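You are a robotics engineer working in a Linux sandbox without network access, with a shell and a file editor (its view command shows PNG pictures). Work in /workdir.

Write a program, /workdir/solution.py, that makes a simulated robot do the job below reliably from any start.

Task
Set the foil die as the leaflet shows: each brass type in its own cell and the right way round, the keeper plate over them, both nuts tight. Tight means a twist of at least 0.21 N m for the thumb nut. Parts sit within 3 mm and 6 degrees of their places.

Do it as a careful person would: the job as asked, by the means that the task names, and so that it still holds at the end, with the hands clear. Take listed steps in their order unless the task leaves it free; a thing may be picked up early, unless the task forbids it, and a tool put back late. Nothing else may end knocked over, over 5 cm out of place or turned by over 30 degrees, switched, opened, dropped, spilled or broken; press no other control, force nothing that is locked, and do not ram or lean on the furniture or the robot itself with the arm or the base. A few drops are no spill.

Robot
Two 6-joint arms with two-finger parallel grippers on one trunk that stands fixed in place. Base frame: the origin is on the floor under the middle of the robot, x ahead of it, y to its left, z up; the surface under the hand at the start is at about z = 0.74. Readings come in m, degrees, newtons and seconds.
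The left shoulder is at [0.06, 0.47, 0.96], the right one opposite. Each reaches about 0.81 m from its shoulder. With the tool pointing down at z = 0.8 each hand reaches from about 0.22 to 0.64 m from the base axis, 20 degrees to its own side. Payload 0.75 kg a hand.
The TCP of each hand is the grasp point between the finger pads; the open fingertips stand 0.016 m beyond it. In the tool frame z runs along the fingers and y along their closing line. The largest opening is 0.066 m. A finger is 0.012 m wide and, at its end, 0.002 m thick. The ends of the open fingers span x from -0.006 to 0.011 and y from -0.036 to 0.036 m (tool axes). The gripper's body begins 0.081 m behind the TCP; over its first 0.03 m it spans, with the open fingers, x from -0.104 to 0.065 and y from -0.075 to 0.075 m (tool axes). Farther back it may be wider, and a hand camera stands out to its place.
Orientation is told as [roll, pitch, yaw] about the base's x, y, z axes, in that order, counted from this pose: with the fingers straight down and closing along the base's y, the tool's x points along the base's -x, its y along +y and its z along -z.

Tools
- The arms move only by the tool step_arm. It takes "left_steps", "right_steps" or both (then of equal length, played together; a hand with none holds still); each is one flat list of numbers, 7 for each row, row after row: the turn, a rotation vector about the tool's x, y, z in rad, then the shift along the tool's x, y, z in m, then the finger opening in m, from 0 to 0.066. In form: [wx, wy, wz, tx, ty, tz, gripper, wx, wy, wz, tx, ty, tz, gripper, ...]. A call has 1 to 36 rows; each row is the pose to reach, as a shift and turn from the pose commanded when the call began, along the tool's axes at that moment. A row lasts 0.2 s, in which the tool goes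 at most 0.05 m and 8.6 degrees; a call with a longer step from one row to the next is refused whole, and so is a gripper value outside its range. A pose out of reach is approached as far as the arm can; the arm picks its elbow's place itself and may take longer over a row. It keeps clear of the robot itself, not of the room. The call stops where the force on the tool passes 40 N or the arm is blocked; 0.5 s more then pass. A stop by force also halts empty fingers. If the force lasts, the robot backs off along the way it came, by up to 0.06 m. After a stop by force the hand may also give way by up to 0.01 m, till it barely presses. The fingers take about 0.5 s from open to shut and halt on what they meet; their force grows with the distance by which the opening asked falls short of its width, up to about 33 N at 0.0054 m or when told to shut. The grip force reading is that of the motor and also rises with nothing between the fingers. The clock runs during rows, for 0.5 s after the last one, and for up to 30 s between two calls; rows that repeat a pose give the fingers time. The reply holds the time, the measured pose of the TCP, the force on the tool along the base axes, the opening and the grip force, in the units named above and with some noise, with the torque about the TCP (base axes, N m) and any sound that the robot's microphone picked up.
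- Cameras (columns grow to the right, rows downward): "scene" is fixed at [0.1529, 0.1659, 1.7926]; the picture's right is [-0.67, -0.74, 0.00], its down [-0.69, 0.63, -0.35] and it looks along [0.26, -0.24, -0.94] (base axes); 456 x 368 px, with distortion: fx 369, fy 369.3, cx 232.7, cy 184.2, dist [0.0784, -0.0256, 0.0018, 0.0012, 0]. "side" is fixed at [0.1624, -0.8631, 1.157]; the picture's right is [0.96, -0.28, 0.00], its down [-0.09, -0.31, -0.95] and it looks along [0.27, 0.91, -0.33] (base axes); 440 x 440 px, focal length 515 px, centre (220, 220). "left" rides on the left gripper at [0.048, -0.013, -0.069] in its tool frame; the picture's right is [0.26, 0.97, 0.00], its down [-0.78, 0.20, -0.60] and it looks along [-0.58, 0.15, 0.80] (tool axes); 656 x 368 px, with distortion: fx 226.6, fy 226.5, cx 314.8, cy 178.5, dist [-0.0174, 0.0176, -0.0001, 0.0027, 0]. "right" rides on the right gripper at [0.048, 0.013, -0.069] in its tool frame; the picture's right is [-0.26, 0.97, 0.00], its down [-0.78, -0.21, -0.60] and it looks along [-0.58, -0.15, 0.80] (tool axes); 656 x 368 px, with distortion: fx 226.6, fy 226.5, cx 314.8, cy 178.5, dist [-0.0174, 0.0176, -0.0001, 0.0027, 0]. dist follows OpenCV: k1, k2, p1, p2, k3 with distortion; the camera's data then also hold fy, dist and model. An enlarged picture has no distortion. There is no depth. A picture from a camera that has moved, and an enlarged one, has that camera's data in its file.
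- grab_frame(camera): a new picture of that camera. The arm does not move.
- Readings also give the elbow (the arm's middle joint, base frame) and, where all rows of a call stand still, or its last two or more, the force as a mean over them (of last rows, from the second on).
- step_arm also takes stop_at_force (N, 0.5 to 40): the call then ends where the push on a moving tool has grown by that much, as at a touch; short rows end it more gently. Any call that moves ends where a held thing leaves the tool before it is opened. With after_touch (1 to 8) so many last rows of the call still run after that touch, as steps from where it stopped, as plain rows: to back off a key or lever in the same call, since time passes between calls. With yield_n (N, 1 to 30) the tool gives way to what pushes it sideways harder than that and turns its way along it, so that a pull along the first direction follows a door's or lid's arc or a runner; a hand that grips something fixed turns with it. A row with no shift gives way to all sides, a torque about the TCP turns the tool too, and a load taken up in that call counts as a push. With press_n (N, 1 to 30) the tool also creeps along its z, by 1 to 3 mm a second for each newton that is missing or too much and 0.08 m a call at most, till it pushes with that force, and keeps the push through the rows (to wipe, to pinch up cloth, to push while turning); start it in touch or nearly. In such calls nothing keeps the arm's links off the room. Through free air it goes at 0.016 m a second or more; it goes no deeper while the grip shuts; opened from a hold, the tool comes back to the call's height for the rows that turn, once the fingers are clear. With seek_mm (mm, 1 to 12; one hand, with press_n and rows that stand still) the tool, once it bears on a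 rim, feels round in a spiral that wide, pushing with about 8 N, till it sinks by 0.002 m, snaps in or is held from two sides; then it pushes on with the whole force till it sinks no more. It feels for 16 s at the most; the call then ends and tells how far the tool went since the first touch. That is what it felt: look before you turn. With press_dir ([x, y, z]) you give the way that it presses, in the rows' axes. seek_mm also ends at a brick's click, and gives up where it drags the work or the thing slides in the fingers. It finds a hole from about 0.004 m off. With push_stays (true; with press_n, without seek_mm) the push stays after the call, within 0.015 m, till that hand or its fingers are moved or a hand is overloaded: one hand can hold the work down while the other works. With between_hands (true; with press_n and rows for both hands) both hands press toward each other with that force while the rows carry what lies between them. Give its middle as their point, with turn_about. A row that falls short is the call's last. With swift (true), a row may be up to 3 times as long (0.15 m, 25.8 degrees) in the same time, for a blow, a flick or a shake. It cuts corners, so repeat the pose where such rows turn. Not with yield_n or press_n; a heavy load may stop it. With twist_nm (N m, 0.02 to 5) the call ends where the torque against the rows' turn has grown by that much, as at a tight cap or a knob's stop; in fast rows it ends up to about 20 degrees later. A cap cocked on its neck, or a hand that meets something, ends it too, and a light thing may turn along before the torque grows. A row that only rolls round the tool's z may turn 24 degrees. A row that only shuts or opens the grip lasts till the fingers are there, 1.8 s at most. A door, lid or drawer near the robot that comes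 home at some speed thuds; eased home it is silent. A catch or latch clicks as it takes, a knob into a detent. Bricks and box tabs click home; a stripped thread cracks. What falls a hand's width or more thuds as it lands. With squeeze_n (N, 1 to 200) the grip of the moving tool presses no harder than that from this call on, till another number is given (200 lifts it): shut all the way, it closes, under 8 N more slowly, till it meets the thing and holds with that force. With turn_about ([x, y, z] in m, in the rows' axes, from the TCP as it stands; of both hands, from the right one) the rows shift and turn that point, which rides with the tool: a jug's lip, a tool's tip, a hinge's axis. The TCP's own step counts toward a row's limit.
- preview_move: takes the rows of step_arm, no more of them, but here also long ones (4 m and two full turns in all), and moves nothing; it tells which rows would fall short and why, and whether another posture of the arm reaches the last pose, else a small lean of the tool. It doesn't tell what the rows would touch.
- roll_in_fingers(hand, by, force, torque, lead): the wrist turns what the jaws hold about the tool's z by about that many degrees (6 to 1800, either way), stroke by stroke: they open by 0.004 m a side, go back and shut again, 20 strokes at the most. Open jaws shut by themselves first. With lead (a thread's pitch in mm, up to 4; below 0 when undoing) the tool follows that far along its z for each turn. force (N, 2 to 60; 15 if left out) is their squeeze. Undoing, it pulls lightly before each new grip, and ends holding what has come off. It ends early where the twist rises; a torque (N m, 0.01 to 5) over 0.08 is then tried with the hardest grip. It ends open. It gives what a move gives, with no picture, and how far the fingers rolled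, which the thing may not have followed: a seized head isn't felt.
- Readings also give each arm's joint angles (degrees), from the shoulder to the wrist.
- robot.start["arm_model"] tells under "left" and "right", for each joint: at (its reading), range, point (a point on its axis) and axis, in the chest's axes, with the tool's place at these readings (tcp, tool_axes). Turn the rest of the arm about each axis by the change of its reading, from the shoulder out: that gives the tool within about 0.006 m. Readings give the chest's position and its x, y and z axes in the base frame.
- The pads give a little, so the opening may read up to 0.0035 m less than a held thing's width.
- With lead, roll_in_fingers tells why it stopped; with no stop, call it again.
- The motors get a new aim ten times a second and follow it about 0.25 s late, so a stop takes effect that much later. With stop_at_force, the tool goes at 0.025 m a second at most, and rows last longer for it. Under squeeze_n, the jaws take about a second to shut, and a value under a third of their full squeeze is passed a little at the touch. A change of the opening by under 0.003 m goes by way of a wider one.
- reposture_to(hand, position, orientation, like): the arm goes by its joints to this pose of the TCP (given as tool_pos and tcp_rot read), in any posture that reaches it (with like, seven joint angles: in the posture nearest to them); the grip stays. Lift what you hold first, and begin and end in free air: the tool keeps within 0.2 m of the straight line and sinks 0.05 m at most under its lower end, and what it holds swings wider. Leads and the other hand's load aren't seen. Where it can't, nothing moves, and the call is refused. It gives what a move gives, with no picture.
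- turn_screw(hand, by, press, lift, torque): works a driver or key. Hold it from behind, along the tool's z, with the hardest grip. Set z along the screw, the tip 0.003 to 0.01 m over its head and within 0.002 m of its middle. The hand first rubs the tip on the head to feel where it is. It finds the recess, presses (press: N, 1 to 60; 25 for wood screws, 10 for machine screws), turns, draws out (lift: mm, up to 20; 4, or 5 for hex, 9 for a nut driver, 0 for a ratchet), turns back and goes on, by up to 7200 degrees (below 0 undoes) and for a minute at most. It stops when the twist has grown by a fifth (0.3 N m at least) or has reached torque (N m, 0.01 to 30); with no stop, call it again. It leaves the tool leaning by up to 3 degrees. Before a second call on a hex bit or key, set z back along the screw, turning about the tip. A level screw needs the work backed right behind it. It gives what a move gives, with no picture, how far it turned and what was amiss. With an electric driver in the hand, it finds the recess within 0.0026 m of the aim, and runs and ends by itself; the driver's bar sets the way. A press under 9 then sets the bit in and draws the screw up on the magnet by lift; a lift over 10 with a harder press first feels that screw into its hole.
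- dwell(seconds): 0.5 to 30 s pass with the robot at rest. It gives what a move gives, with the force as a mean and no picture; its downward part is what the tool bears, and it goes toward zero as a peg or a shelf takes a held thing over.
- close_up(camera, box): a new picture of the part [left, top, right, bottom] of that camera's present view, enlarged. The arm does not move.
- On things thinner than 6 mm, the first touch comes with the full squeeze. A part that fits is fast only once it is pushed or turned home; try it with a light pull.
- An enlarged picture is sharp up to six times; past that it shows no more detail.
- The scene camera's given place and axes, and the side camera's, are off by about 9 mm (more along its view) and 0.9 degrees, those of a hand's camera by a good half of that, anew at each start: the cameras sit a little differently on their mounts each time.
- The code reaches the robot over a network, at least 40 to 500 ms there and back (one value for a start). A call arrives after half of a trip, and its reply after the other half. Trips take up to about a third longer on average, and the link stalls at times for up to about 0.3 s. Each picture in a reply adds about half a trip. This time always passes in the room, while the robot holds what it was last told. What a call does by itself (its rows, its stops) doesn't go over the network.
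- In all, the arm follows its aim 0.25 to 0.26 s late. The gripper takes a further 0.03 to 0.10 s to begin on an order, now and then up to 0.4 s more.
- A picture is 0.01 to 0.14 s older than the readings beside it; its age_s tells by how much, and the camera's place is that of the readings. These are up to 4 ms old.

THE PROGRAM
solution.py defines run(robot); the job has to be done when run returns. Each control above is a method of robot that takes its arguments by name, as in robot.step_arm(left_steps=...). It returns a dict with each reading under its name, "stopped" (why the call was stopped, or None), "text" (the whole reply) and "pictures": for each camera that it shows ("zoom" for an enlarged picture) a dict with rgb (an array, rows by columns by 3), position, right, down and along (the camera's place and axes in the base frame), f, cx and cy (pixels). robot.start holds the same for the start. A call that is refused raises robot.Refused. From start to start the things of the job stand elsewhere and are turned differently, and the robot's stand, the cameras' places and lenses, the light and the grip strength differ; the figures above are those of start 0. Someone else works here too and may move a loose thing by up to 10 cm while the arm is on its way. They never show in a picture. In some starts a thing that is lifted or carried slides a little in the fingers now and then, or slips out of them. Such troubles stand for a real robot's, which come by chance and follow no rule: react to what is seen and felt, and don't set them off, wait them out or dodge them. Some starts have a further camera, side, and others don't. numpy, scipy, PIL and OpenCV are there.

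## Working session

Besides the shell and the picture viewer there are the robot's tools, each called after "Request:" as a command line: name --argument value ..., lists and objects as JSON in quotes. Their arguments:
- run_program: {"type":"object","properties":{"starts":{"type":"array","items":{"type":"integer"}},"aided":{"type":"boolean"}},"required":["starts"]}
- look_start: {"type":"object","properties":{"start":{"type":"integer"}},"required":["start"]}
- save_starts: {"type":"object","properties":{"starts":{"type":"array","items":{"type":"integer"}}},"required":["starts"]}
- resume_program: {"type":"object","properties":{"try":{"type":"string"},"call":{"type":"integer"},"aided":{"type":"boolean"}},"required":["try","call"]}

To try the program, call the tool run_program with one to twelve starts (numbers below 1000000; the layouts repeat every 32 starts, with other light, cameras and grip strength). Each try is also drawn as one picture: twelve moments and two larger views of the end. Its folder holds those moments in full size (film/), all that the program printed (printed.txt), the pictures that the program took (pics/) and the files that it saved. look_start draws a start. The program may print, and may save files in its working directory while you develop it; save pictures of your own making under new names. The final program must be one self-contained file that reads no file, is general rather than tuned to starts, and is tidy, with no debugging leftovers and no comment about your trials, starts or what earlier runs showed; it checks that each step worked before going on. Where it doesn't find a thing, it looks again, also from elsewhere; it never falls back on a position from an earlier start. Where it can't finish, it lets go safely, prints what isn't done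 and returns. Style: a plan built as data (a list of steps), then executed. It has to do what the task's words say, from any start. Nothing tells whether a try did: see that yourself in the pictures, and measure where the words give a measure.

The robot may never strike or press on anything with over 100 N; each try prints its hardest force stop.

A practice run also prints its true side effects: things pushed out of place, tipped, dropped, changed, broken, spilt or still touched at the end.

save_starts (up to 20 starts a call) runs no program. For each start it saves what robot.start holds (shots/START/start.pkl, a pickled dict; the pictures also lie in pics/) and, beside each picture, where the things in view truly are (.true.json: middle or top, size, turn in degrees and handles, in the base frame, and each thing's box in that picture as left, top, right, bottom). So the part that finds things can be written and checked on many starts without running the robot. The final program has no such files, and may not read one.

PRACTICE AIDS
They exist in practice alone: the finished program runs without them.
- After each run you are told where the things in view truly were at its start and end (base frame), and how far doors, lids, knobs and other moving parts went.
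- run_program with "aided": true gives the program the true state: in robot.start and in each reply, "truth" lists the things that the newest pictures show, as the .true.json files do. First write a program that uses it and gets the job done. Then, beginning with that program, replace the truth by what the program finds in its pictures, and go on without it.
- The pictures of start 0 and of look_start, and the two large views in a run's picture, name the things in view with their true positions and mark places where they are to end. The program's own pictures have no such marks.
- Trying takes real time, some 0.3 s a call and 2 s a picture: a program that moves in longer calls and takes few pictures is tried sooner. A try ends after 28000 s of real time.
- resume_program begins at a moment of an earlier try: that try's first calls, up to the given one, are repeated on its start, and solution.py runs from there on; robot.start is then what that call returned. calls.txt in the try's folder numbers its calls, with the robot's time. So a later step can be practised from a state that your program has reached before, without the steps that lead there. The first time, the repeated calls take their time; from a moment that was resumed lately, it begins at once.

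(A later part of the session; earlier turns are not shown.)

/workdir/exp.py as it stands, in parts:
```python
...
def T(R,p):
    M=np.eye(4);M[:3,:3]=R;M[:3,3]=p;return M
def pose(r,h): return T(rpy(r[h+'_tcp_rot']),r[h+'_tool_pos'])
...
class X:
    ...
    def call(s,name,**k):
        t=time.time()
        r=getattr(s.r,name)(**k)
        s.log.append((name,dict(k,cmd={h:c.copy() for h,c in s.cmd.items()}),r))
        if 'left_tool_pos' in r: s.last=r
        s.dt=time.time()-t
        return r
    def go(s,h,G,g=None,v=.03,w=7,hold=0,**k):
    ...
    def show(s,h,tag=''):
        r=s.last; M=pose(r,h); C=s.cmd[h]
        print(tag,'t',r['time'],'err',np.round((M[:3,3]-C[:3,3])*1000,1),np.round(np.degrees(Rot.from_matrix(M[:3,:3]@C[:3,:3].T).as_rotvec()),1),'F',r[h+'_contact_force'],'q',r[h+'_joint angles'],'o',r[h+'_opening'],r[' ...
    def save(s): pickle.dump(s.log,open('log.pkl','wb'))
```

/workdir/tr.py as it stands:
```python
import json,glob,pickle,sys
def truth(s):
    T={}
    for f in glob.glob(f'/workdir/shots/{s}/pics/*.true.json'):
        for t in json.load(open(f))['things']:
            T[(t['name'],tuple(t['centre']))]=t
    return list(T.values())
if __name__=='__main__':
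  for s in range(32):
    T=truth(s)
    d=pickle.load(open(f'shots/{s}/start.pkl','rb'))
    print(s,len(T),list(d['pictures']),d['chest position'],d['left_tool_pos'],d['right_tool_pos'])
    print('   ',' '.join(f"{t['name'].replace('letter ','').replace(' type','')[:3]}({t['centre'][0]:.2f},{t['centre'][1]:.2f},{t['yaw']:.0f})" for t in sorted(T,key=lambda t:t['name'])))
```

View /workdir/v/a.png

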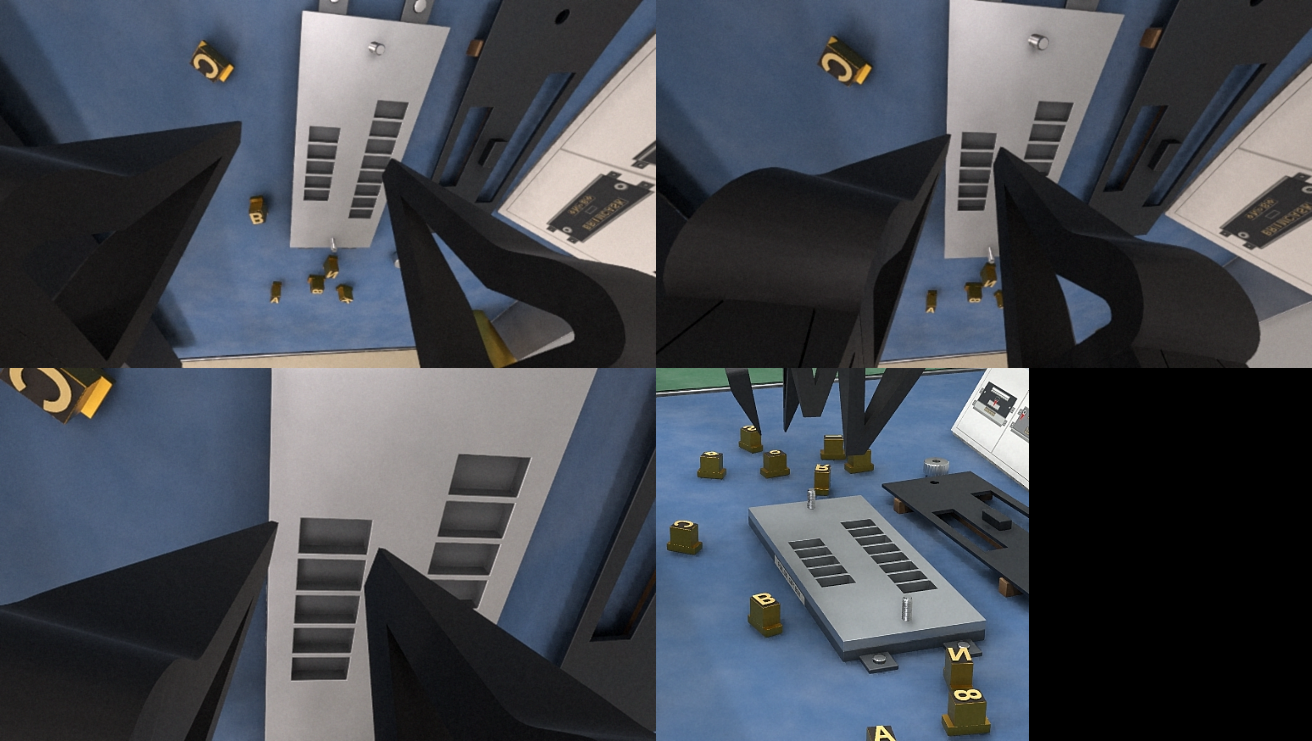

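```bash
cd /workdir; cat >> exp.py <<'E'
def proj(p,X):
    d=np.asarray(X,float)-p['position']; z=d@p['along']
    return np.stack([p['f']*(d@p['right'])/z+p['cx'],p['f']*(d@p['down'])/z+p['cy']],-1)
def box_at(p,X,half):
    u,v=proj(p,X); return [float(u-half),float(v-half),float(u+half),float(v+half)]
E
cat > solution.py <<'E'
import sys; sys.path.insert(0,'/workdir')
from exp import *
def run(robot):
    x=X(robot)
    side=robot.start['pictures']['side']
    p=np.array([.33,-.25,.95])
    d=p-side['position']; d/=np.linalg.norm(d)
    z=np.array([0,0,-1.]); z-=d*(z@d); z/=np.linalg.norm(z)
    for k,(yy,g) in enumerate([(d,.066),(d,.0),(np.cross(z,d),.066),(np.cross(z,d),.022),(np.cross(z,d),0.)]):
        R=np.column_stack([np.cross(yy,z),yy,z])
        x.go('right',T(R,p),g=g,hold=5); x.show('right')
        x.call('close_up',camera='side',box=box_at(side,p-z*.06,110))
        x.call('close_up',camera='side',box=box_at(side,p-z*.015,40))
        x.call('grab_frame',camera='right')
    x.save()
E
```

```text
(no output)
```

Request:
run_program --starts '[0]'

```text
start 0: the program ran to its end; ended at 20 s after 20 calls; force stops 0; side effects: none; picture: runs/005_start0/film.png
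truly, at the start (base frame, m): letter b type middle [0.372, -0.122, 0.754], turned -167.0 degrees; letter r type middle [0.516, 0.156, 0.754], turned 156.0 degrees; letter i type middle [0.562, 0.253, 0.754], turned -106.0 degrees; letter m type middle [0.24, -0.216, 0.754], turned -161.0 degrees; letter c type middle [0.341, 0.047, 0.754], turned 51.0 degrees; letter a type middle [0.393, -0.324, 0.754], turned -10.0 degrees; letter s type middle [0.477, 0.31, 0.754], turned -162.0 degrees; letter k type middle [0.523, -0.333, 0.754], turned 62.0 degrees; diamond type middle [0.411, 0.233, 0.754], turned -119.0 degrees; letter n type middle [0.484, -0.246, 0.754], turned -14.0 degrees; letter o type middle [0.481, 0.218, 0.754], turned -81.0 degrees; figure eight type middle [0.466, -0.298, 0.754], turned -99.0 degrees; diamond type middle [0.577, 0.205, 0.754], turned -85.0 degrees; keeper plate middle [0.633, -0.018, 0.761], turned -85.0 degrees; thumb nut middle [0.651, 0.158, 0.75], turned -102.0 degrees; thumb nut middle [0.601, -0.228, 0.75], turned -83.0 degrees
truly, at the end (base frame, m): letter b type middle [0.372, -0.122, 0.754], turned -167.0 degrees; letter r type middle [0.516, 0.156, 0.754], turned 156.0 degrees; letter i type middle [0.562, 0.253, 0.754], turned -106.0 degrees; letter m type middle [0.24, -0.216, 0.754], turned -161.0 degrees; letter c type middle [0.341, 0.047, 0.754], turned 51.0 degrees; letter a type middle [0.393, -0.324, 0.754], turned -10.0 degrees; letter s type middle [0.477, 0.31, 0.754], turned -162.0 degrees; letter k type middle [0.523, -0.333, 0.754], turned 62.0 degrees; diamond type middle [0.411, 0.233, 0.754], turned -119.0 degrees; letter n type middle [0.484, -0.246, 0.754], turned -14.0 degrees; letter o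 type middle [0.481, 0.218, 0.754], turned -81.0 degrees; figure eight type middle [0.466, -0.298, 0.754], turned -99.0 degrees; diamond type middle [0.577, 0.205, 0.754], turned -85.0 degrees; keeper plate middle [0.633, -0.018, 0.761], turned -85.0 degrees; thumb nut middle [0.651, 0.158, 0.75], turned -102.0 degrees; thumb nut middle [0.601, -0.228, 0.75], turned -83.0 degrees
 t 2.7 err [-1.7  2.6  6.4] [ 0.9 -0.3  0.3] F [0.7, 1.9, 4.5] q [44.6, 10.6, 0.0, 98.2, -8.6, 86.1, 61.3] o 0.066 None [] 1.5s
 t 6.2 err [-1.6  2.3  4.8] [ 0.8 -0.2  0.1] F [-1.5, -0.8, 1.1] q [44.5, 10.8, 0.0, 98.3, -8.6, 86.0, 61.4] o 0.0 None [] 1.2s
 t 11.8 err [-1.   1.4  3.4] [ 0.5 -0.   0.2] F [-3.8, -3.7, 1.0] q [44.4, 11.0, 0.0, 98.3, -8.7, 85.9, 151.2] o 0.0658 None [] 2.0s
 t 15.1 err [-0.9  1.4  3.2] [ 0.5 -0.   0.2] F [-0.9, -0.9, 1.3] q [44.4, 11.0, 0.0, 98.3, -8.7, 85.9, 151.2] o 0.0218 None [] 1.0s
 t 18.4 err [-0.7  1.4  3.1] [ 0.5 -0.   0.2] F [-5.2, -4.4, -0.3] q [44.4, 11.1, 0.0, 98.3, -8.7, 85.9, 151.2] o 0.0 None [] 1.2s
```

```bash
cd /workdir; cat > t1.py <<'E'
from exp import *
L=pickle.load(open('runs/005_start0/log.pkl','rb'))
out=[]
for i,(n,k,r) in enumerate(L):
    if n=='step_arm': M=pose(r,'right')
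    if n=='close_up':
        p=r['pictures']['zoom']; im=(255*(p['rgb'][...,::-1]/255.)**.55).astype(np.uint8).copy()
        d=M[:3,3]-p['position']; ax=0 if abs(d@M[:3,1])>abs(d@M[:3,0]) else 1
        st=.02 if len(out)%2==0 else .01
        for a in np.arange(-.12,.121,st):
            for z in np.arange(-.18,.041,st):
                u=proj(p,M[:3,3]+M[:3,ax]*a+M[:3,2]*z)
                cv2.circle(im,(int(u[0]),int(u[1])),3 if abs(a)+abs(z)<1e-6 else 1,(0,0,255) if a>-1e-6 else (0,255,0),-1)
        out.append(im)
cv2.imwrite('v/a.png',np.vstack([np.hstack([out[0],out[2],out[4],out[6]]),np.hstack([out[1],out[3],out[5],out[7]])]))
E
python3 t1.py
```

```text
(no output)
```

View /workdir/v/a.png

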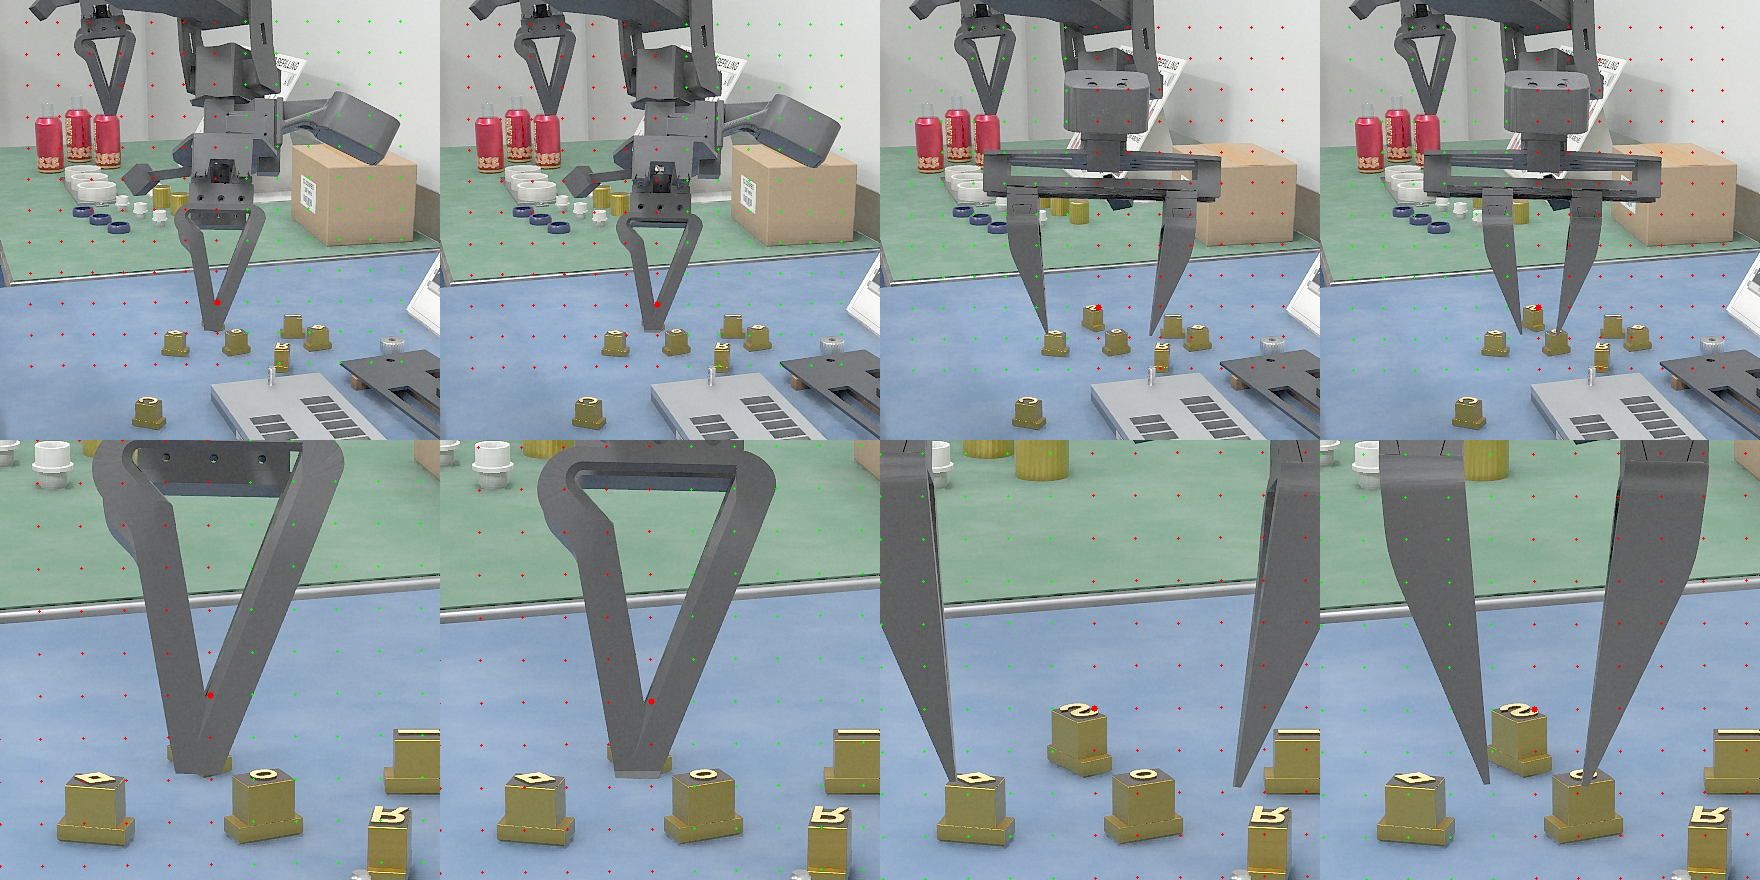

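```bash
cd /workdir; cat > kin.py <<'E'
import numpy as np
from exp import *
def Rx(a): c,s=np.cos(a),np.sin(a); return np.array([[1,0,0],[0,c,-s],[0,s,c]])
def Ry(a): c,s=np.cos(a),np.sin(a); return np.array([[c,0,s],[0,1,0],[-s,0,c]])
def Rz(a): c,s=np.cos(a),np.sin(a); return np.array([[c,-s,0],[s,c,0],[0,0,1]])
SG={'left':1,'right':-1}
L1=np.hypot(.3,.06); A1=np.arctan2(.06,.3); L2=.3; L3=.1997
def fk(h,q):
    s=SG[h]
    R=Rz(-s*q[0])@Ry(q[1]); p=np.array([.06,.47*s,.96])+R@[.06,0,.3]
    R=R@Ry(q[2]); p=p+R@[0,0,L2]
    R=R@Rz(-s*q[3])@Ry(q[4])@Rz(-s*q[5])
    return T(R,p+R@[0,0,L3])
def q6(r,h): return np.radians(np.delete(r[h+'_joint angles'],2))
if __name__=='__main__':
  for f in '004_start0','005_start0':
    for n,k,r in pickle.load(open(f'runs/{f}/log.pkl','rb'))[::3]:
        if 'left_tool_pos' in r:
          for h in SG:
            D=np.linalg.inv(pose(r,h))@fk(h,q6(r,h))
            print(h,(D[:3,3]*1000).round(1),np.degrees(Rot.from_matrix(D[:3,:3]).as_rotvec()).round(2),end='   ')
          print()
E
python3 kin.py; python3 - <<'E'
from tr import *
import numpy as np
for s in range(32):
    T=truth(s); o=[]
    for t in T:
        x,y,_=t['centre']; d=np.hypot(x-.06,.47-abs(y))
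        if d>.59: o.append(f"{t['name'].replace('letter ','')[:3]} {d:.3f}")
    print(s,o)
E
```

```text
left [-0.2 -0.1  0.6] [-0.07  0.08  0.01]   right [-0.2  0.8  0.4] [ 0.    0.07 -0.09]   
left [-0.2  0.3  0.6] [-0.03  0.06  0.11]   right [-0.3  0.2 -0.5] [ 0.02 -0.07 -0.09]   
left [-0.6  0.2 -0.4] [-0.05  0.    0.01]   right [-0.   0.1  0. ] [ 0.06  0.03 -0.09]   
left [ 0.   0.3 -0.1] [-0.07  0.09  0.1 ]   right [-0.   0.1 -0.4] [ 0.02  0.03 -0.09]   
left [-0.1  0.2  0.6] [0.03 0.08 0.1 ]   right [-0.5  0.3 -0.2] [-0.02 -0.06 -0.09]   
left [-0.4 -0.2  0.6] [-0.04  0.03  0.1 ]   right [-0.3  0.6 -0.1] [-0.01  0.08 -0.07]   
left [-0.3  0.6 -0.3] [-0.11  0.    0.01]   right [ 0.   0.4 -0.1] [-0.01  0.08 -0.07]   
left [-0.4  0.3  0.4] [-0.05  0.01  0.01]   right [-0.4  0.2  0.1] [-0.01  0.08 -0.07]   
left [-0.2 -0.1  0.6] [-0.07  0.08  0.01]   right [-0.2  0.8  0.4] [ 0.    0.07 -0.09]   
left [-0.3 -0.6 -0.4] [ 0.05 -0.07  0.1 ]   right [ 0.4  0.4 -0.1] [-0.03  0.09 -0.09]   
0 ['kee 0.730', 'thu 0.668', 'thu 0.593']
1 ['i t 0.648', 'dia 0.638', 'kee 0.702', 'thu 0.605', 'thu 0.649']
2 ['kee 0.729', 'thu 0.672']
3 ['i t 0.627', 'kee 0.732', 'thu 0.722', 'thu 0.666']
4 ['fig 0.616', 'dia 0.604', 'kee 0.716', 'thu 0.649', 'thu 0.649']
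5 ['dia 0.593', 'kee 0.731', 'thu 0.671']
6 ['r t 0.612', 'i t 0.593', 'n t 0.604', 'kee 0.717', 'thu 0.689']
7 ['i t 0.665', 'dia 0.638', 'kee 0.695', 'thu 0.717', 'thu 0.624']
8 ['n t 0.645', 'kee 0.733', 'thu 0.643']
9 ['i t 0.658', 's t 0.646', 'kee 0.704', 'thu 0.708', 'thu 0.636']
10 ['s t 0.609', 'dia 0.617', 'kee 0.679', 'thu 0.714']
11 ['i t 0.615', 'a t 0.606', 's t 0.599', 'dia 0.593', 'kee 0.699', 'thu 0.708']
12 ['r t 0.657', 'dia 0.636', 'kee 0.693', 'thu 0.623', 'thu 0.631']
13 ['i t 0.638', 'dia 0.610', 'kee 0.691', 'thu 0.620', 'thu 0.627']
14 ['i t 0.651', 'dia 0.653', 'kee 0.678', 'thu 0.603', 'thu 0.654']
15 ['i t 0.598', 'dia 0.649', 'kee 0.672', 'thu 0.685', 'thu 0.612']
16 ['i t 0.639', 'kee 0.730', 'thu 0.651']
17 ['a t 0.611', 's t 0.592', 'n t 0.676', 'kee 0.691', 'thu 0.674']
18 ['kee 0.724', 'thu 0.625', 'thu 0.602']
19 ['i t 0.661', 's t 0.602', 'dia 0.627', 'kee 0.695', 'thu 0.697', 'thu 0.637']
20 ['kee 0.729', 'thu 0.642', 'thu 0.663']
21 ['b t 0.664', 'kee 0.708', 'thu 0.609']
22 ['s t 0.594', 'kee 0.725', 'thu 0.651', 'thu 0.667']
23 ['n t 0.626', 'kee 0.710', 'thu 0.634', 'thu 0.598']
24 ['i t 0.631', 'n t 0.676', 'fig 0.618', 'kee 0.713', 'thu 0.618']
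25 ['i t 0.605', 'dia 0.623', 'kee 0.722', 'thu 0.682', 'thu 0.648']
26 ['r t 0.600', 'i t 0.663', 'dia 0.640', 'kee 0.677', 'thu 0.721', 'thu 0.622']
27 ['kee 0.690', 'thu 0.636', 'thu 0.617']
28 ['i t 0.625', 'n t 0.663', 'dia 0.628', 'kee 0.722', 'thu 0.695']
29 ['i t 0.633', 'kee 0.671', 'thu 0.680']
30 ['i t 0.596', 'kee 0.734', 'thu 0.651', 'thu 0.683']
31 ['r t 0.604', 'dia 0.625', 'kee 0.693', 'thu 0.717', 'thu 0.640']
```

```bash
cd /workdir; cat >> kin.py <<'E'
LO=np.radians([-175,-104,2,-175,-105,-175]); HI=np.radians([175,70,178,175,126,175])
def ik(h,M):
    s=SG[h]
    w=M[:3,3]-M[:3,2]*L3-[.06,.47*s,.96]
    r=np.hypot(w[0],w[1]); d=np.linalg.norm(w)
    c=(d*d-L1*L1-L2*L2)/(2*L1*L2)
    if c>1: return None
    e=np.arccos(c)
    up=np.arctan2(r,w[2])-np.arctan2(L2*np.sin(e),L1+L2*c)
    q=[-s*np.arctan2(w[1],w[0]),up-A1,e+A1]
    W=(Rz(-s*q[0])@Ry(q[1]+q[2])).T@M[:3,:3]
    q+=[-s*np.arctan2(W[1,2],W[0,2]),np.arccos(np.clip(W[2,2],-1,1)),-s*np.arctan2(W[2,1],-W[2,0])]
    return np.array(q)
def ok(q,m=0): return q is not None and np.all(q>LO+np.radians(m)) and np.all(q<HI-np.radians(m))
def lean(h,p,yaw,tilt):
    a=np.arctan2(p[1]-.47*SG[h],p[0]-.06)
    return T(Rz(a)@Ry(-np.radians(tilt))@Rz(np.radians(yaw)-a)@R0,p)
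def jgo(x,h,G,g=None,hold=0,**k):
    if g is None:g=x.g[h]
    C=x.cmd[h]; a=ik(h,C); b=ik(h,G); assert ok(b),b
    n=max(1,int(np.ceil(max(np.linalg.norm(G[:3,3]-C[:3,3])/.03,np.degrees(np.abs(b-a)).sum()/9,np.degrees(np.abs(b-a)).max()/6))))
    n=min(n,36-hold)
    rows=[]
    for i in list(range(1,n+1))+[n]*hold:
        D=np.linalg.inv(C)@fk(h,a+(b-a)*i/n)
        rows+=list(Rot.from_matrix(D[:3,:3]).as_rotvec())+list(D[:3,3])+[g]
    x.cmd[h]=G.copy(); x.g[h]=g
    return x.call('step_arm',**{h+'_steps':[float(v) for v in rows]},**k)
E
cat > t1.py <<'E'
from kin import *
q=np.radians([40,30,60,10,70,-50])
print(np.degrees(ik('left',fk('left',q))),np.degrees(ik('right',fk('right',q))))
def back(p,u,z):
    x=cv2.undistortPoints(np.array([[u]],float),np.array([[p['f'],0,p['cx']],[0,p.get('fy',p['f']),p['cy']],[0,0,1]]),p.get('dist',np.zeros(5)))[0,0]
    d=p['right']*x[0]+p['down']*x[1]+p['along']; return p['position']+d*(z-p['position'][2])/d[2]
import json
p={k:np.array(v) for k,v in json.load(open('runs/003_start0/pics/008_zoom.json')).items()}
c=[back(p,np.array(u)/2,.756) for u in [(100,352),(318,326),(555,568),(282,607)]]
print(np.round(c,4),np.mean(c,0),np.linalg.norm(np.array(c)-np.roll(c,1,0),axis=1))
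for n,u in dict(A=(352,788),B=(128,526),N=(505,632),R=(240,273)).items(): print(n,back(p,np.array(u)/2,.767))
E
python3 t1.py
```

```text
[ 40.  30.  60.  10.  70. -50.] [ 40.  30.  60.  10.  70. -50.]
[[ 0.4133  0.0926  0.756 ]
 [ 0.5342  0.0951  0.756 ]
 [ 0.5312 -0.1868  0.756 ]
 [ 0.4133 -0.1855  0.756 ]] [ 0.47304328 -0.0461552   0.756     ] [0.27809502 0.1209338  0.2819117  0.11790283]
A [ 0.38785487 -0.32400477  0.767     ]
B [ 0.36825187 -0.12188342  0.767     ]
N [ 0.48011519 -0.24571279  0.767     ]
R [0.51104155 0.15684244 0.767     ]
```

```bash
cd /workdir; cat >> kin.py <<'E'
def cam_of(h,M):
    s=SG[h]
    C=np.array([[.26*s,.97,0],[-.78,.2*s,-.6],[-.58,.15*s,.8]]).T
    u,_,v=np.linalg.svd(C); C=u@v
    W=M@T(C,[.048,-.013*s,-.069])
    return dict(position=W[:3,3],right=W[:3,0],down=W[:3,1],along=W[:3,2],f=226.6,cx=314.8,cy=178.5)
E
cat > solution.py <<'E'
import sys; sys.path.insert(0,'/workdir')
from kin import *
def run(robot):
    x=X(robot); rng=np.random.default_rng(0)
    die=np.array([.478,-.046,.756])
    cs=die+np.array([[a,b,0] for a in(-.06,.06) for b in (-.14,.14)])
    for h in 'left','right':
        o='right' if h=='left' else 'left'
        jgo(x,o,lean(o,np.array([.33,.42*SG[o],.95]),0,0))
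        L=[]
        while len(L)<24:
            p=np.array([rng.uniform(.3,.6),rng.uniform(-.25,.2),rng.uniform(.83,.93)])
            G=lean(h,p,rng.uniform(-180,180),rng.uniform(-10,35)); q=ik(h,G)
            if not ok(q,3): continue
            c=cam_of(h,G); u=proj(c,die)
            if (die-c['position'])@c['along']<.1 or not(200<u[0]<450 and 30<u[1]<150): continue
            if (G@[-.115,0,-.09,1])[2]<.83 or (G@[-.115,0,-.09,1])[0]>.66: continue
            L.append((q[5],G))
        L.sort(key=lambda t:t[0])
        for _,G in L:
            r=jgo(x,h,G,hold=2)
            print(h,np.degrees(ik(h,G)).round(1),np.degrees(ik(h,pose(r,h))-ik(h,G)).round(2),r['stopped'],[k for k in r if 'reach' in k])
            u=proj(cam_of(h,pose(r,h)),cs)
            b=[max(0,u[:,0].min()-20),max(0,u[:,1].min()-20),min(656,u[:,0].max()+20),min(368,u[:,1].max()+20)]
            x.call('close_up',camera=h,box=[float(v) for v in b])
            x.call('dwell',seconds=.5)
    x.save()
E
```

```text
(no output)
```

Request:
run_program --starts '[0,32]'

```text
start 0: the program ran to its end; ended at 267 s after 146 calls; force stops 0; side effects: none; picture: runs/006_start0/film.png
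truly, at the start (base frame, m): letter b type middle [0.372, -0.122, 0.754], turned -167.0 degrees; letter r type middle [0.516, 0.156, 0.754], turned 156.0 degrees; letter i type middle [0.562, 0.253, 0.754], turned -106.0 degrees; letter m type middle [0.24, -0.216, 0.754], turned -161.0 degrees; letter c type middle [0.341, 0.047, 0.754], turned 51.0 degrees; letter a type middle [0.393, -0.324, 0.754], turned -10.0 degrees; letter s type middle [0.477, 0.31, 0.754], turned -162.0 degrees; letter k type middle [0.523, -0.333, 0.754], turned 62.0 degrees; diamond type middle [0.411, 0.233, 0.754], turned -119.0 degrees; letter n type middle [0.484, -0.246, 0.754], turned -14.0 degrees; letter o type middle [0.481, 0.218, 0.754], turned -81.0 degrees; figure eight type middle [0.466, -0.298, 0.754], turned -99.0 degrees; diamond type middle [0.577, 0.205, 0.754], turned -85.0 degrees; keeper plate middle [0.633, -0.018, 0.761], turned -85.0 degrees; thumb nut middle [0.651, 0.158, 0.75], turned -102.0 degrees; thumb nut middle [0.601, -0.228, 0.75], turned -83.0 degrees
truly, at the end (base frame, m): letter b type middle [0.372, -0.122, 0.754], turned -167.0 degrees; letter r type middle [0.516, 0.156, 0.754], turned 156.0 degrees; letter i type middle [0.562, 0.253, 0.754], turned -106.0 degrees; letter m type middle [0.24, -0.216, 0.754], turned -161.0 degrees; letter c type middle [0.341, 0.047, 0.754], turned 51.0 degrees; letter a type middle [0.393, -0.324, 0.754], turned -10.0 degrees; letter s type middle [0.477, 0.31, 0.754], turned -162.0 degrees; letter k type middle [0.523, -0.333, 0.754], turned 62.0 degrees; diamond type middle [0.411, 0.233, 0.754], turned -119.0 degrees; letter n type middle [0.484, -0.246, 0.754], turned -14.0 degrees; letter o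 type middle [0.481, 0.218, 0.754], turned -81.0 degrees; figure eight type middle [0.466, -0.298, 0.754], turned -99.0 degrees; diamond type middle [0.577, 0.205, 0.754], turned -85.0 degrees; keeper plate middle [0.633, -0.018, 0.761], turned -85.0 degrees; thumb nut middle [0.651, 0.158, 0.75], turned -102.0 degrees; thumb nut middle [0.601, -0.228, 0.75], turned -83.0 degrees
 32.6 76.3  0.  48.1 81.4] [-0.1   1.84 -0.38 -0.16  0.48 -0.19] None []
left [ 59.4  21.4 106.7   0.   26.   86.9] [-0.17  1.8  -0.74 -0.45  0.49  0.25] None []
left [ 51.   42.3  64.4  -0.   52.3 142.8] [ 0.13 -0.55  0.35 -0.11  0.05 -0.13] None []
left [ 41.4  44.6  53.3   0.   66.1 164.7] [ 0.17 -0.63  0.3   0.04  0.11 -0.21] None []
right [  40.4   24.6   98.2   -0.    33.3 -162.6] [-0.08 -0.41  0.4   0.09  0.14  0.37] None []
right [  50.9   59.8   27.4    0.    88.4 -149.1] [-0.11 -0.32  0.33  0.04 -0.18  0.08] None []
right [  42.9   21.5  116.3   -0.     7.7 -148.9] [ 0.38  1.31 -0.3   0.11  0.12  0.05] None []
right [  45.2   24.1   97.9   -0.    25.3 -145.4] [ 0.08 -0.64  0.55 -0.21 -0.17  0.33] None []
right [  44.    17.4   94.8    0.    49.6 -144.1] [ 0.14  1.37  0.66 -0.01 -0.34  0.14] None []
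right [  43.5   44.6   58.4   -0.    79.7 -121.9] [ 0.26 -0.31  0.19  0.08  0.   -0.1 ] None []
right [ 44.3  17.8 121.1  -0.    7.3 -72.1] [-0.01  1.46 -0.69  0.92  0.46 -0.73] None []
right [ 36.4  33.9  77.7   0.   47.  -65.4] [ 0.03 -0.21  0.03  0.45  0.26 -0.63] None []
right [ 32.7  22.3  84.9   0.   62.  -22.8] [ 0.17  1.64 -0.19  0.26 -0.44 -0.06] None []
right [ 48.2  -6.  134.4  -0.   17.5 -19.1] [-0.09  0.94 -0.37  0.56  0.03 -0.39] None []
right [ 56.9  29.2  77.5   0.   66.7 -17.1] [-0.24 -0.5   0.57  0.02 -0.26 -0.05] None []
right [46.4 26.  81.   0.  56.4 -6.6] [ 0.08  1.54 -0.08  0.13  0.09 -0.28] None []
right [37.5 24.2 99.  -0.  39.7 -3.4] [ 0.36  1.62 -0.34  0.15 -0.02  0.09] None []
right [46.4 17.1 98.7  0.  35.1  8.6] [-0.16  1.52 -0.17  0.05  0.36 -0.15] None []
right [44.8 45.3 51.5  0.  74.5 33.4] [ 0.22 -0.29  0.29  0.05 -0.03 -0.07] None []
right [45.8 29.2 86.9 -0.  62.  55.8] [-0.16  1.9  -0.68  0.07  0.24 -0.15] None []
right [45.7 29.3 83.1 -0.  65.8 78.9] [ 0.03  1.57  0.64 -0.02 -0.3  -0.3 ] None []
right [ 42.9  44.2  51.5  -0.   66.2 106.4] [-0.02 -0.29  0.36  0.3   0.16 -0.47] None []
right [ 49.5  25.8  85.9   0.   54.5 115.4] [ 0.01  1.75 -0.72 -0.01  0.34  0.  ] None []
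right [ 53.3  11.6 111.1  -0.   35.5 136.2] [-0.1   1.15 -0.57  0.16  0.58 -0.46] None []
right [ 55.2  45.7  47.6   0.   83.4 145.9] [-0.16  0.01 -0.3   0.18  0.3  -0.19] None []
right [ 52.5  49.3  49.2  -0.   87.5 147. ] [ 0.07  0.12 -1.14 -0.11  0.64 -0.06] None []
right [ 37.   31.   76.9  -0.   41.8 149.1] [ 0.12  1.67 -0.26  0.48  0.5  -0.05] None []
right [ 44.4  33.9  90.9   0.   21.  155.2] [-0.09 -0.6  -0.15  0.03  0.22  0.05] None []

start 32: the program ran to its end; ended at 267 s after 146 calls; force stops 0; side effects: none; picture: runs/006_start32/film.png
truly, at the start (base frame, m): letter b type middle [0.372, -0.122, 0.754], turned -167.0 degrees; letter r type middle [0.516, 0.156, 0.754], turned 156.0 degrees; letter i type middle [0.562, 0.253, 0.754], turned -106.0 degrees; letter m type middle [0.24, -0.216, 0.754], turned -161.0 degrees; letter c type middle [0.341, 0.047, 0.754], turned 51.0 degrees; letter a type middle [0.393, -0.324, 0.754], turned -10.0 degrees; letter s type middle [0.477, 0.31, 0.754], turned -162.0 degrees; letter k type middle [0.523, -0.333, 0.754], turned 62.0 degrees; diamond type middle [0.411, 0.233, 0.754], turned -119.0 degrees; letter n type middle [0.484, -0.246, 0.754], turned -14.0 degrees; letter o type middle [0.481, 0.218, 0.754], turned -81.0 degrees; figure eight type middle [0.466, -0.298, 0.754], turned -99.0 degrees; diamond type middle [0.577, 0.205, 0.754], turned -85.0 degrees; keeper plate middle [0.633, -0.018, 0.761], turned -85.0 degrees; thumb nut middle [0.651, 0.158, 0.75], turned -102.0 degrees; thumb nut middle [0.601, -0.228, 0.75], turned -83.0 degrees
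truly, at the end (base frame, m): letter b type middle [0.372, -0.122, 0.754], turned -167.0 degrees; letter r type middle [0.516, 0.156, 0.754], turned 156.0 degrees; letter i type middle [0.562, 0.253, 0.754], turned -106.0 degrees; letter m type middle [0.24, -0.216, 0.754], turned -161.0 degrees; letter c type middle [0.341, 0.047, 0.754], turned 51.0 degrees; letter a type middle [0.393, -0.324, 0.754], turned -10.0 degrees; letter s type middle [0.477, 0.31, 0.754], turned -162.0 degrees; letter k type middle [0.523, -0.333, 0.754], turned 62.0 degrees; diamond type middle [0.411, 0.233, 0.754], turned -119.0 degrees; letter n type middle [0.484, -0.246, 0.754], turned -14.0 degrees; letter o type middle [0.481, 0.218, 0.754], turned -81.0 degrees; figure eight type middle [0.466, -0.298, 0.754], turned -99.0 degrees; diamond type middle [0.577, 0.205, 0.754], turned -85.0 degrees; keeper plate middle [0.633, -0.018, 0.761], turned -85.0 degrees; thumb nut middle [0.651, 0.158, 0.75], turned -102.0 degrees; thumb nut middle [0.601, -0.228, 0.75], turned -83.0 degrees
 32.6 76.3  0.  48.1 81.4] [-0.26  1.99 -0.69  0.43  0.59 -0.59] None []
left [ 59.4  21.4 106.7   0.   26.   86.9] [-0.33  1.47 -0.54  0.14  0.43 -0.33] None []
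left [ 51.   42.3  64.4  -0.   52.3 142.8] [ 0.17 -0.77  0.48  0.29  0.03 -0.27] None []
left [ 41.4  44.6  53.3   0.   66.1 164.7] [ 0.16 -0.25 -0.05  0.49  0.   -0.29] None []
right [  40.4   24.6   98.2   -0.    33.3 -162.6] [-0.37 -0.66  0.62  0.4   0.37 -0.12] None []
right [  50.9   59.8   27.4    0.    88.4 -149.1] [-0.14  2.04 -4.25  0.16  2.22 -0.14] None []
right [  42.9   21.5  116.3   -0.     7.7 -148.9] [ 0.09  1.34 -0.57  0.45  0.35 -0.36] None []
right [  45.2   24.1   97.9   -0.    25.3 -145.4] [ 0.05 -0.15 -0.18 -0.42  0.2   0.41] None []
right [  44.    17.4   94.8    0.    49.6 -144.1] [ 0.39  1.23  0.72 -0.14 -0.2   0.27] None []
right [  43.5   44.6   58.4   -0.    79.7 -121.9] [ 0.22 -0.15 -0.1   0.12  0.04 -0.35] None []
right [ 44.3  17.8 121.1  -0.    7.3 -72.1] [-0.13  1.34 -0.65  0.55  0.28 -0.61] None []
right [ 36.4  33.9  77.7   0.   47.  -65.4] [ 0.22 -0.48  0.5   0.43  0.02 -0.31] None []
right [ 32.7  22.3  84.9   0.   62.  -22.8] [-0.19  1.61 -0.49  0.48 -0.17 -0.5 ] None []
right [ 48.2  -6.  134.4  -0.   17.5 -19.1] [ 0.05  0.98 -0.66 -0.64  0.49  0.81] None []
right [ 56.9  29.2  77.5   0.   66.7 -17.1] [ 0.03 -0.29  0.32 -0.26 -0.09  0.13] None []
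right [46.4 26.  81.   0.  56.4 -6.6] [ 0.25  1.68 -0.68 -0.03  0.94 -0.22] None []
right [37.5 24.2 99.  -0.  39.7 -3.4] [ 0.33  1.83 -0.81  0.29  0.46 -0.05] None []
right [46.4 17.1 98.7  0.  35.1  8.6] [ 0.18  1.77 -0.47 -0.03  0.2   0.11] None []
right [44.8 45.3 51.5  0.  74.5 33.4] [ 0.23 -0.28  0.11 -0.04  0.07  0.14] None []
right [45.8 29.2 86.9 -0.  62.  55.8] [-0.08  1.65 -0.38  0.17 -0.13 -0.42] None []
right [45.7 29.3 83.1 -0.  65.8 78.9] [ 0.04  1.44  0.34  0.26 -0.13 -0.31] None []
right [ 42.9  44.2  51.5  -0.   66.2 106.4] [ 0.18 -0.31  0.42  0.17  0.24 -0.26] None []
right [ 49.5  25.8  85.9   0.   54.5 115.4] [-0.04  1.78 -0.88  0.05  0.65  0.12] None []
right [ 53.3  11.6 111.1  -0.   35.5 136.2] [-0.11  1.15 -0.43  0.1   0.3  -0.31] None []
right [ 55.2  45.7  47.6   0.   83.4 145.9] [-0.13 -0.47  0.67 -0.09 -0.36  0.08] None []
right [ 52.5  49.3  49.2  -0.   87.5 147. ] [-0.08 -0.5  -0.45  0.01 -0.03 -0.55] None []
right [ 37.   31.   76.9  -0.   41.8 149.1] [ 0.13  2.19 -1.06  0.47  0.86 -0.14] None []
right [ 44.4  33.9  90.9   0.   21.  155.2] [-0.01 -0.38 -0.54  0.1   0.61 -0.09] None []
```

```bash
cd /workdir; cat > t1.py <<'E'
from kin import *
L=pickle.load(open('runs/006_start0/log.pkl','rb'))
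Z=[r['pictures']['zoom'] for n,k,r in L if n=='close_up']
die=np.array([.478,-.046,.756]); cs=die+np.array([[a,b,0] for a,b in[(-.06,-.14),(-.06,.14),(.06,.14),(.06,-.14)]])
out=[]
for p in Z[::8]:
    im=p['rgb'][...,::-1].copy(); cv2.polylines(im,[proj(p,cs).astype(np.int32)],True,(0,0,255)); out.append(im)
cv2.imwrite('v/a.png',np.vstack([np.hstack(out[:3]),np.hstack(out[3:6])]))
E
python3 t1.py
```

```text
(no output)
```

View /workdir/v/a.png

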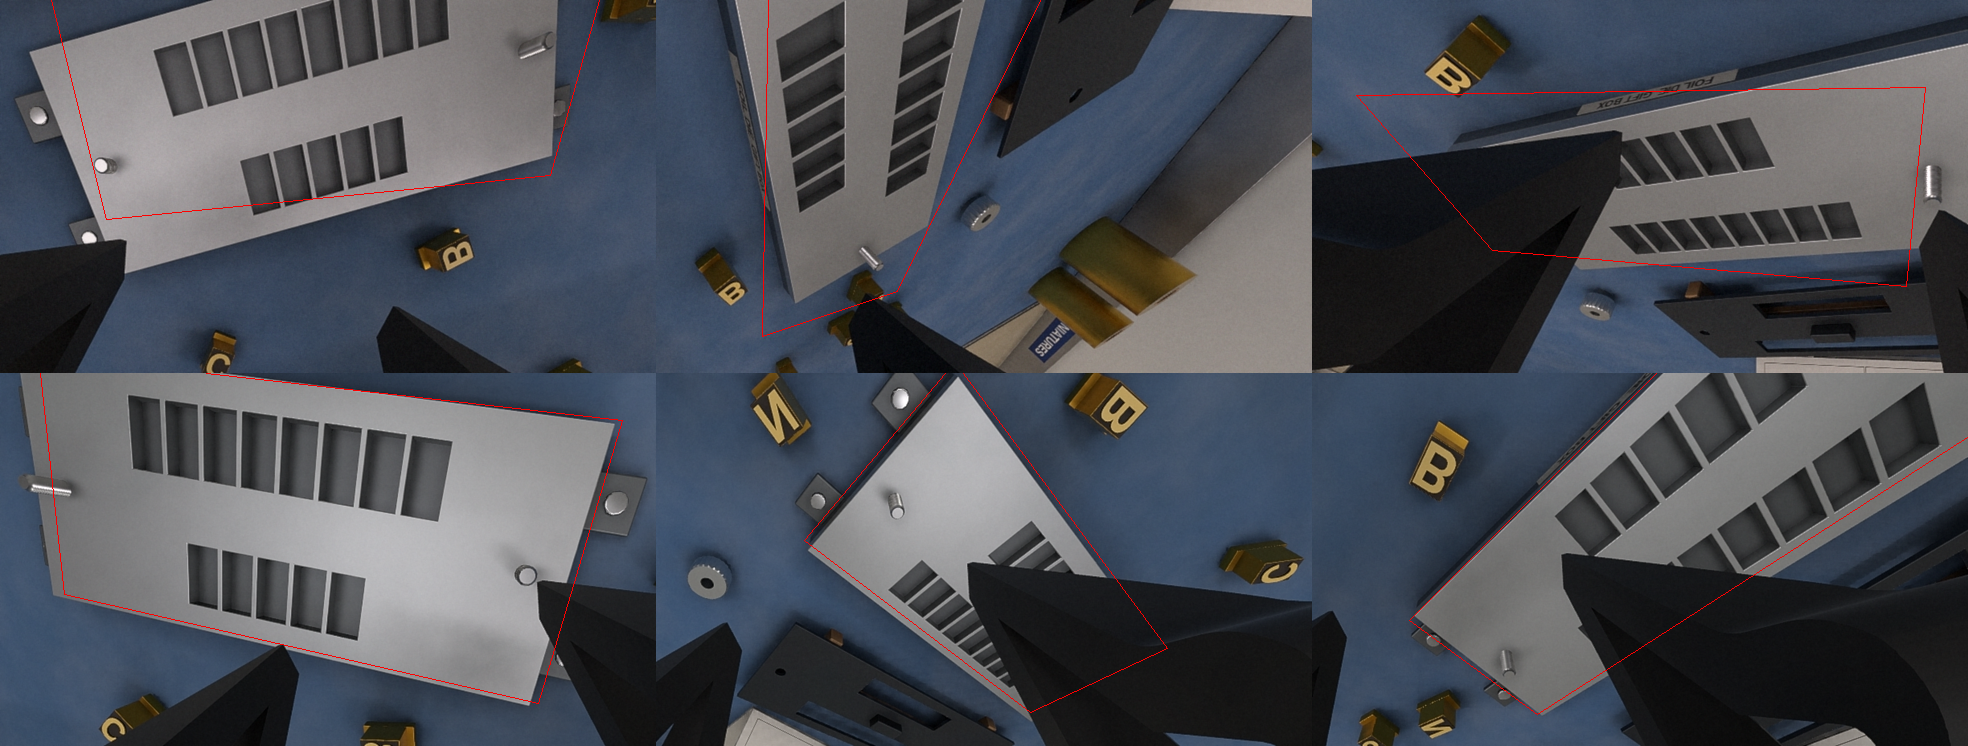

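```bash
cd /workdir; cat > vis.py <<'E'
from kin import *
from scipy import ndimage, optimize
inv=np.linalg.inv
def camT(p): 
    u,_,v=np.linalg.svd(np.column_stack([p['right'],p['down'],p['along']]))
    return T(u@v,p['position'])
def pix(p,X): return p['f']*X[...,:2]/X[...,2:3]+[p['cx'],p['cy']]
def ap(M,X): return np.asarray(X)@M[:3,:3].T+M[:3,3]
def expm(v): return T(Rot.from_rotvec(v[3:]).as_matrix(),v[:3])
def logm(M): return np.r_[M[:3,3],Rot.from_matrix(M[:3,:3]).as_rotvec()]
def rect(cx,cy,hx,hy,z,step,sign):
    P_,Tn,N=[],[],[]
    for nx,ny in((1,0),(-1,0),(0,1),(0,-1)):
        h=hy if nx else hx; n=max(2,int(2*h/step))
        for s in np.linspace(-h,h,n+2)[1:-1]:
            P_.append([cx+nx*hx+abs(ny)*s,cy+ny*hy+abs(nx)*s,z]); Tn.append([abs(ny),abs(nx),0]); N.append([nx*sign,ny*sign,0])
    return np.hstack([P_,Tn,N])
def die_edges(g,ref=None):
    hx,hy,cx,cy,pitch,xf,xn=g
    E=[rect(0,0,hx,hy,0,2*hx/20.5,-1)]
    for x,n in((xf,8),(xn,5)):
        for i in range(n): E.append(rect(x,(i-(n-1)/2)*pitch,cx,cy,0,2*cy/4.5 ,1)[:0] if 0 else rect(x,(i-(n-1)/2)*pitch,cx,cy,0,2*min(cx/8.5,cy/4.2) if 0 else 0.0037,1))
    return np.vstack(E)
def search(gray,p,M,E,rad):
    X=ap(M,E[:,:3]); u=pix(p,X)
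    t=pix(p,ap(M,E[:,:3]+E[:,3:6]*1e-3))-u; b=pix(p,ap(M,E[:,:3]+E[:,6:9]*1e-3))-u
    t/=np.linalg.norm(t,axis=1)[:,None]; n=np.column_stack([-t[:,1],t[:,0]]); n*=np.sign((n*b).sum(1))[:,None]
    s=np.arange(-rad-1,rad+1.01,.5)
    prof=0
    for k in(-1.5,0,1.5):
        Q=u[:,None]+n[:,None]*s[None,:,None]+t[:,None]*k
        prof=prof+cv2.remap(gray,Q[...,0].astype('f4'),Q[...,1].astype('f4'),cv2.INTER_LINEAR,borderMode=cv2.BORDER_REPLICATE)/3
    G=prof[:,2:]-prof[:,:-2]; s=s[1:-1]
    i=np.clip(np.argmax(G*np.exp(-.5*(s/rad)**2),1),1,len(s)-2); r=np.arange(len(u))
    a,b_,c=G[r,i-1],G[r,i],G[r,i+1]
    d=s[i]+.5*np.clip(.5*(a-c)/np.minimum(a-2*b_+c,-1e-6),-1,1)
    H,W=gray.shape
    good=(X[:,2]>.02)&(u[:,0]>2)&(u[:,0]<W-3)&(u[:,1]>2)&(u[:,1]<H-3)&(b_>4)&(b_>=a)&(b_>=c)
    return u+n*d[:,None],n,good
def track(gray,p,M,E,rads=(8,5,3,2,2)):
    for rad in rads:
        q,n,good=search(gray,p,M,E,rad)
        if good.sum()<12: return M,0,None
        f=lambda v:((pix(p,ap(M@expm(v),E[good,:3]))-q[good])*n[good]).sum(1)
        s=optimize.least_squares(f,np.zeros(6),loss='cauchy',f_scale=rad/5,x_scale=[1e-3]*3+[1e-2]*3,max_nfev=15)
        M=M@expm(s.x)
    good[good]=np.abs(s.fun)<.8
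    return M,good.sum(),(q,n,good)
def grayof(p): return cv2.GaussianBlur(p['rgb'].astype('f4').mean(2),(0,0),.7)
E
cat > t1.py <<'E'
from vis import *
L=pickle.load(open('runs/006_start0/log.pkl','rb'))
Z=[r['pictures']['zoom'] for n,k,r in L if n=='close_up']
p=Z[24]
K=np.array([[p['f'],0,p['cx']],[0,p['f'],p['cy']],[0,0,1]])
# outer corners & cell corners clicked
C=camT(p)
def back(u,z=.756):
    d=C[:3,:3]@np.linalg.solve(K,[u[0],u[1],1]); return (C[:3,3]+d*(z-C[2,3])/d[2])[:2]*1000-[478,-46]
for u in [(615,51),(529,332),(53,222),(129,22),(129,96),(452,68),(438,148),(413,63),(402,143),(188,171),(188,230),(365,205),(358,267)]: print(u,back(u).round(1))
E
python3 t1.py
```

```text
(615, 51) [  58.4 -137.5]
(529, 332) [ -61.6 -136. ]
(53, 222) [-61.9 148.6]
(129, 22) [47.  87.5]
(129, 96) [14.  89.6]
(452, 68) [ 45.5 -75. ]
(438, 148) [ 13.5 -75.2]
(413, 63) [ 45.4 -57.7]
(402, 143) [ 13.1 -58.3]
(188, 171) [-17.4  54.8]
(188, 230) [-48.7  55.1]
(365, 205) [-17.2 -44.6]
(358, 267) [-48.3 -45.3]
```

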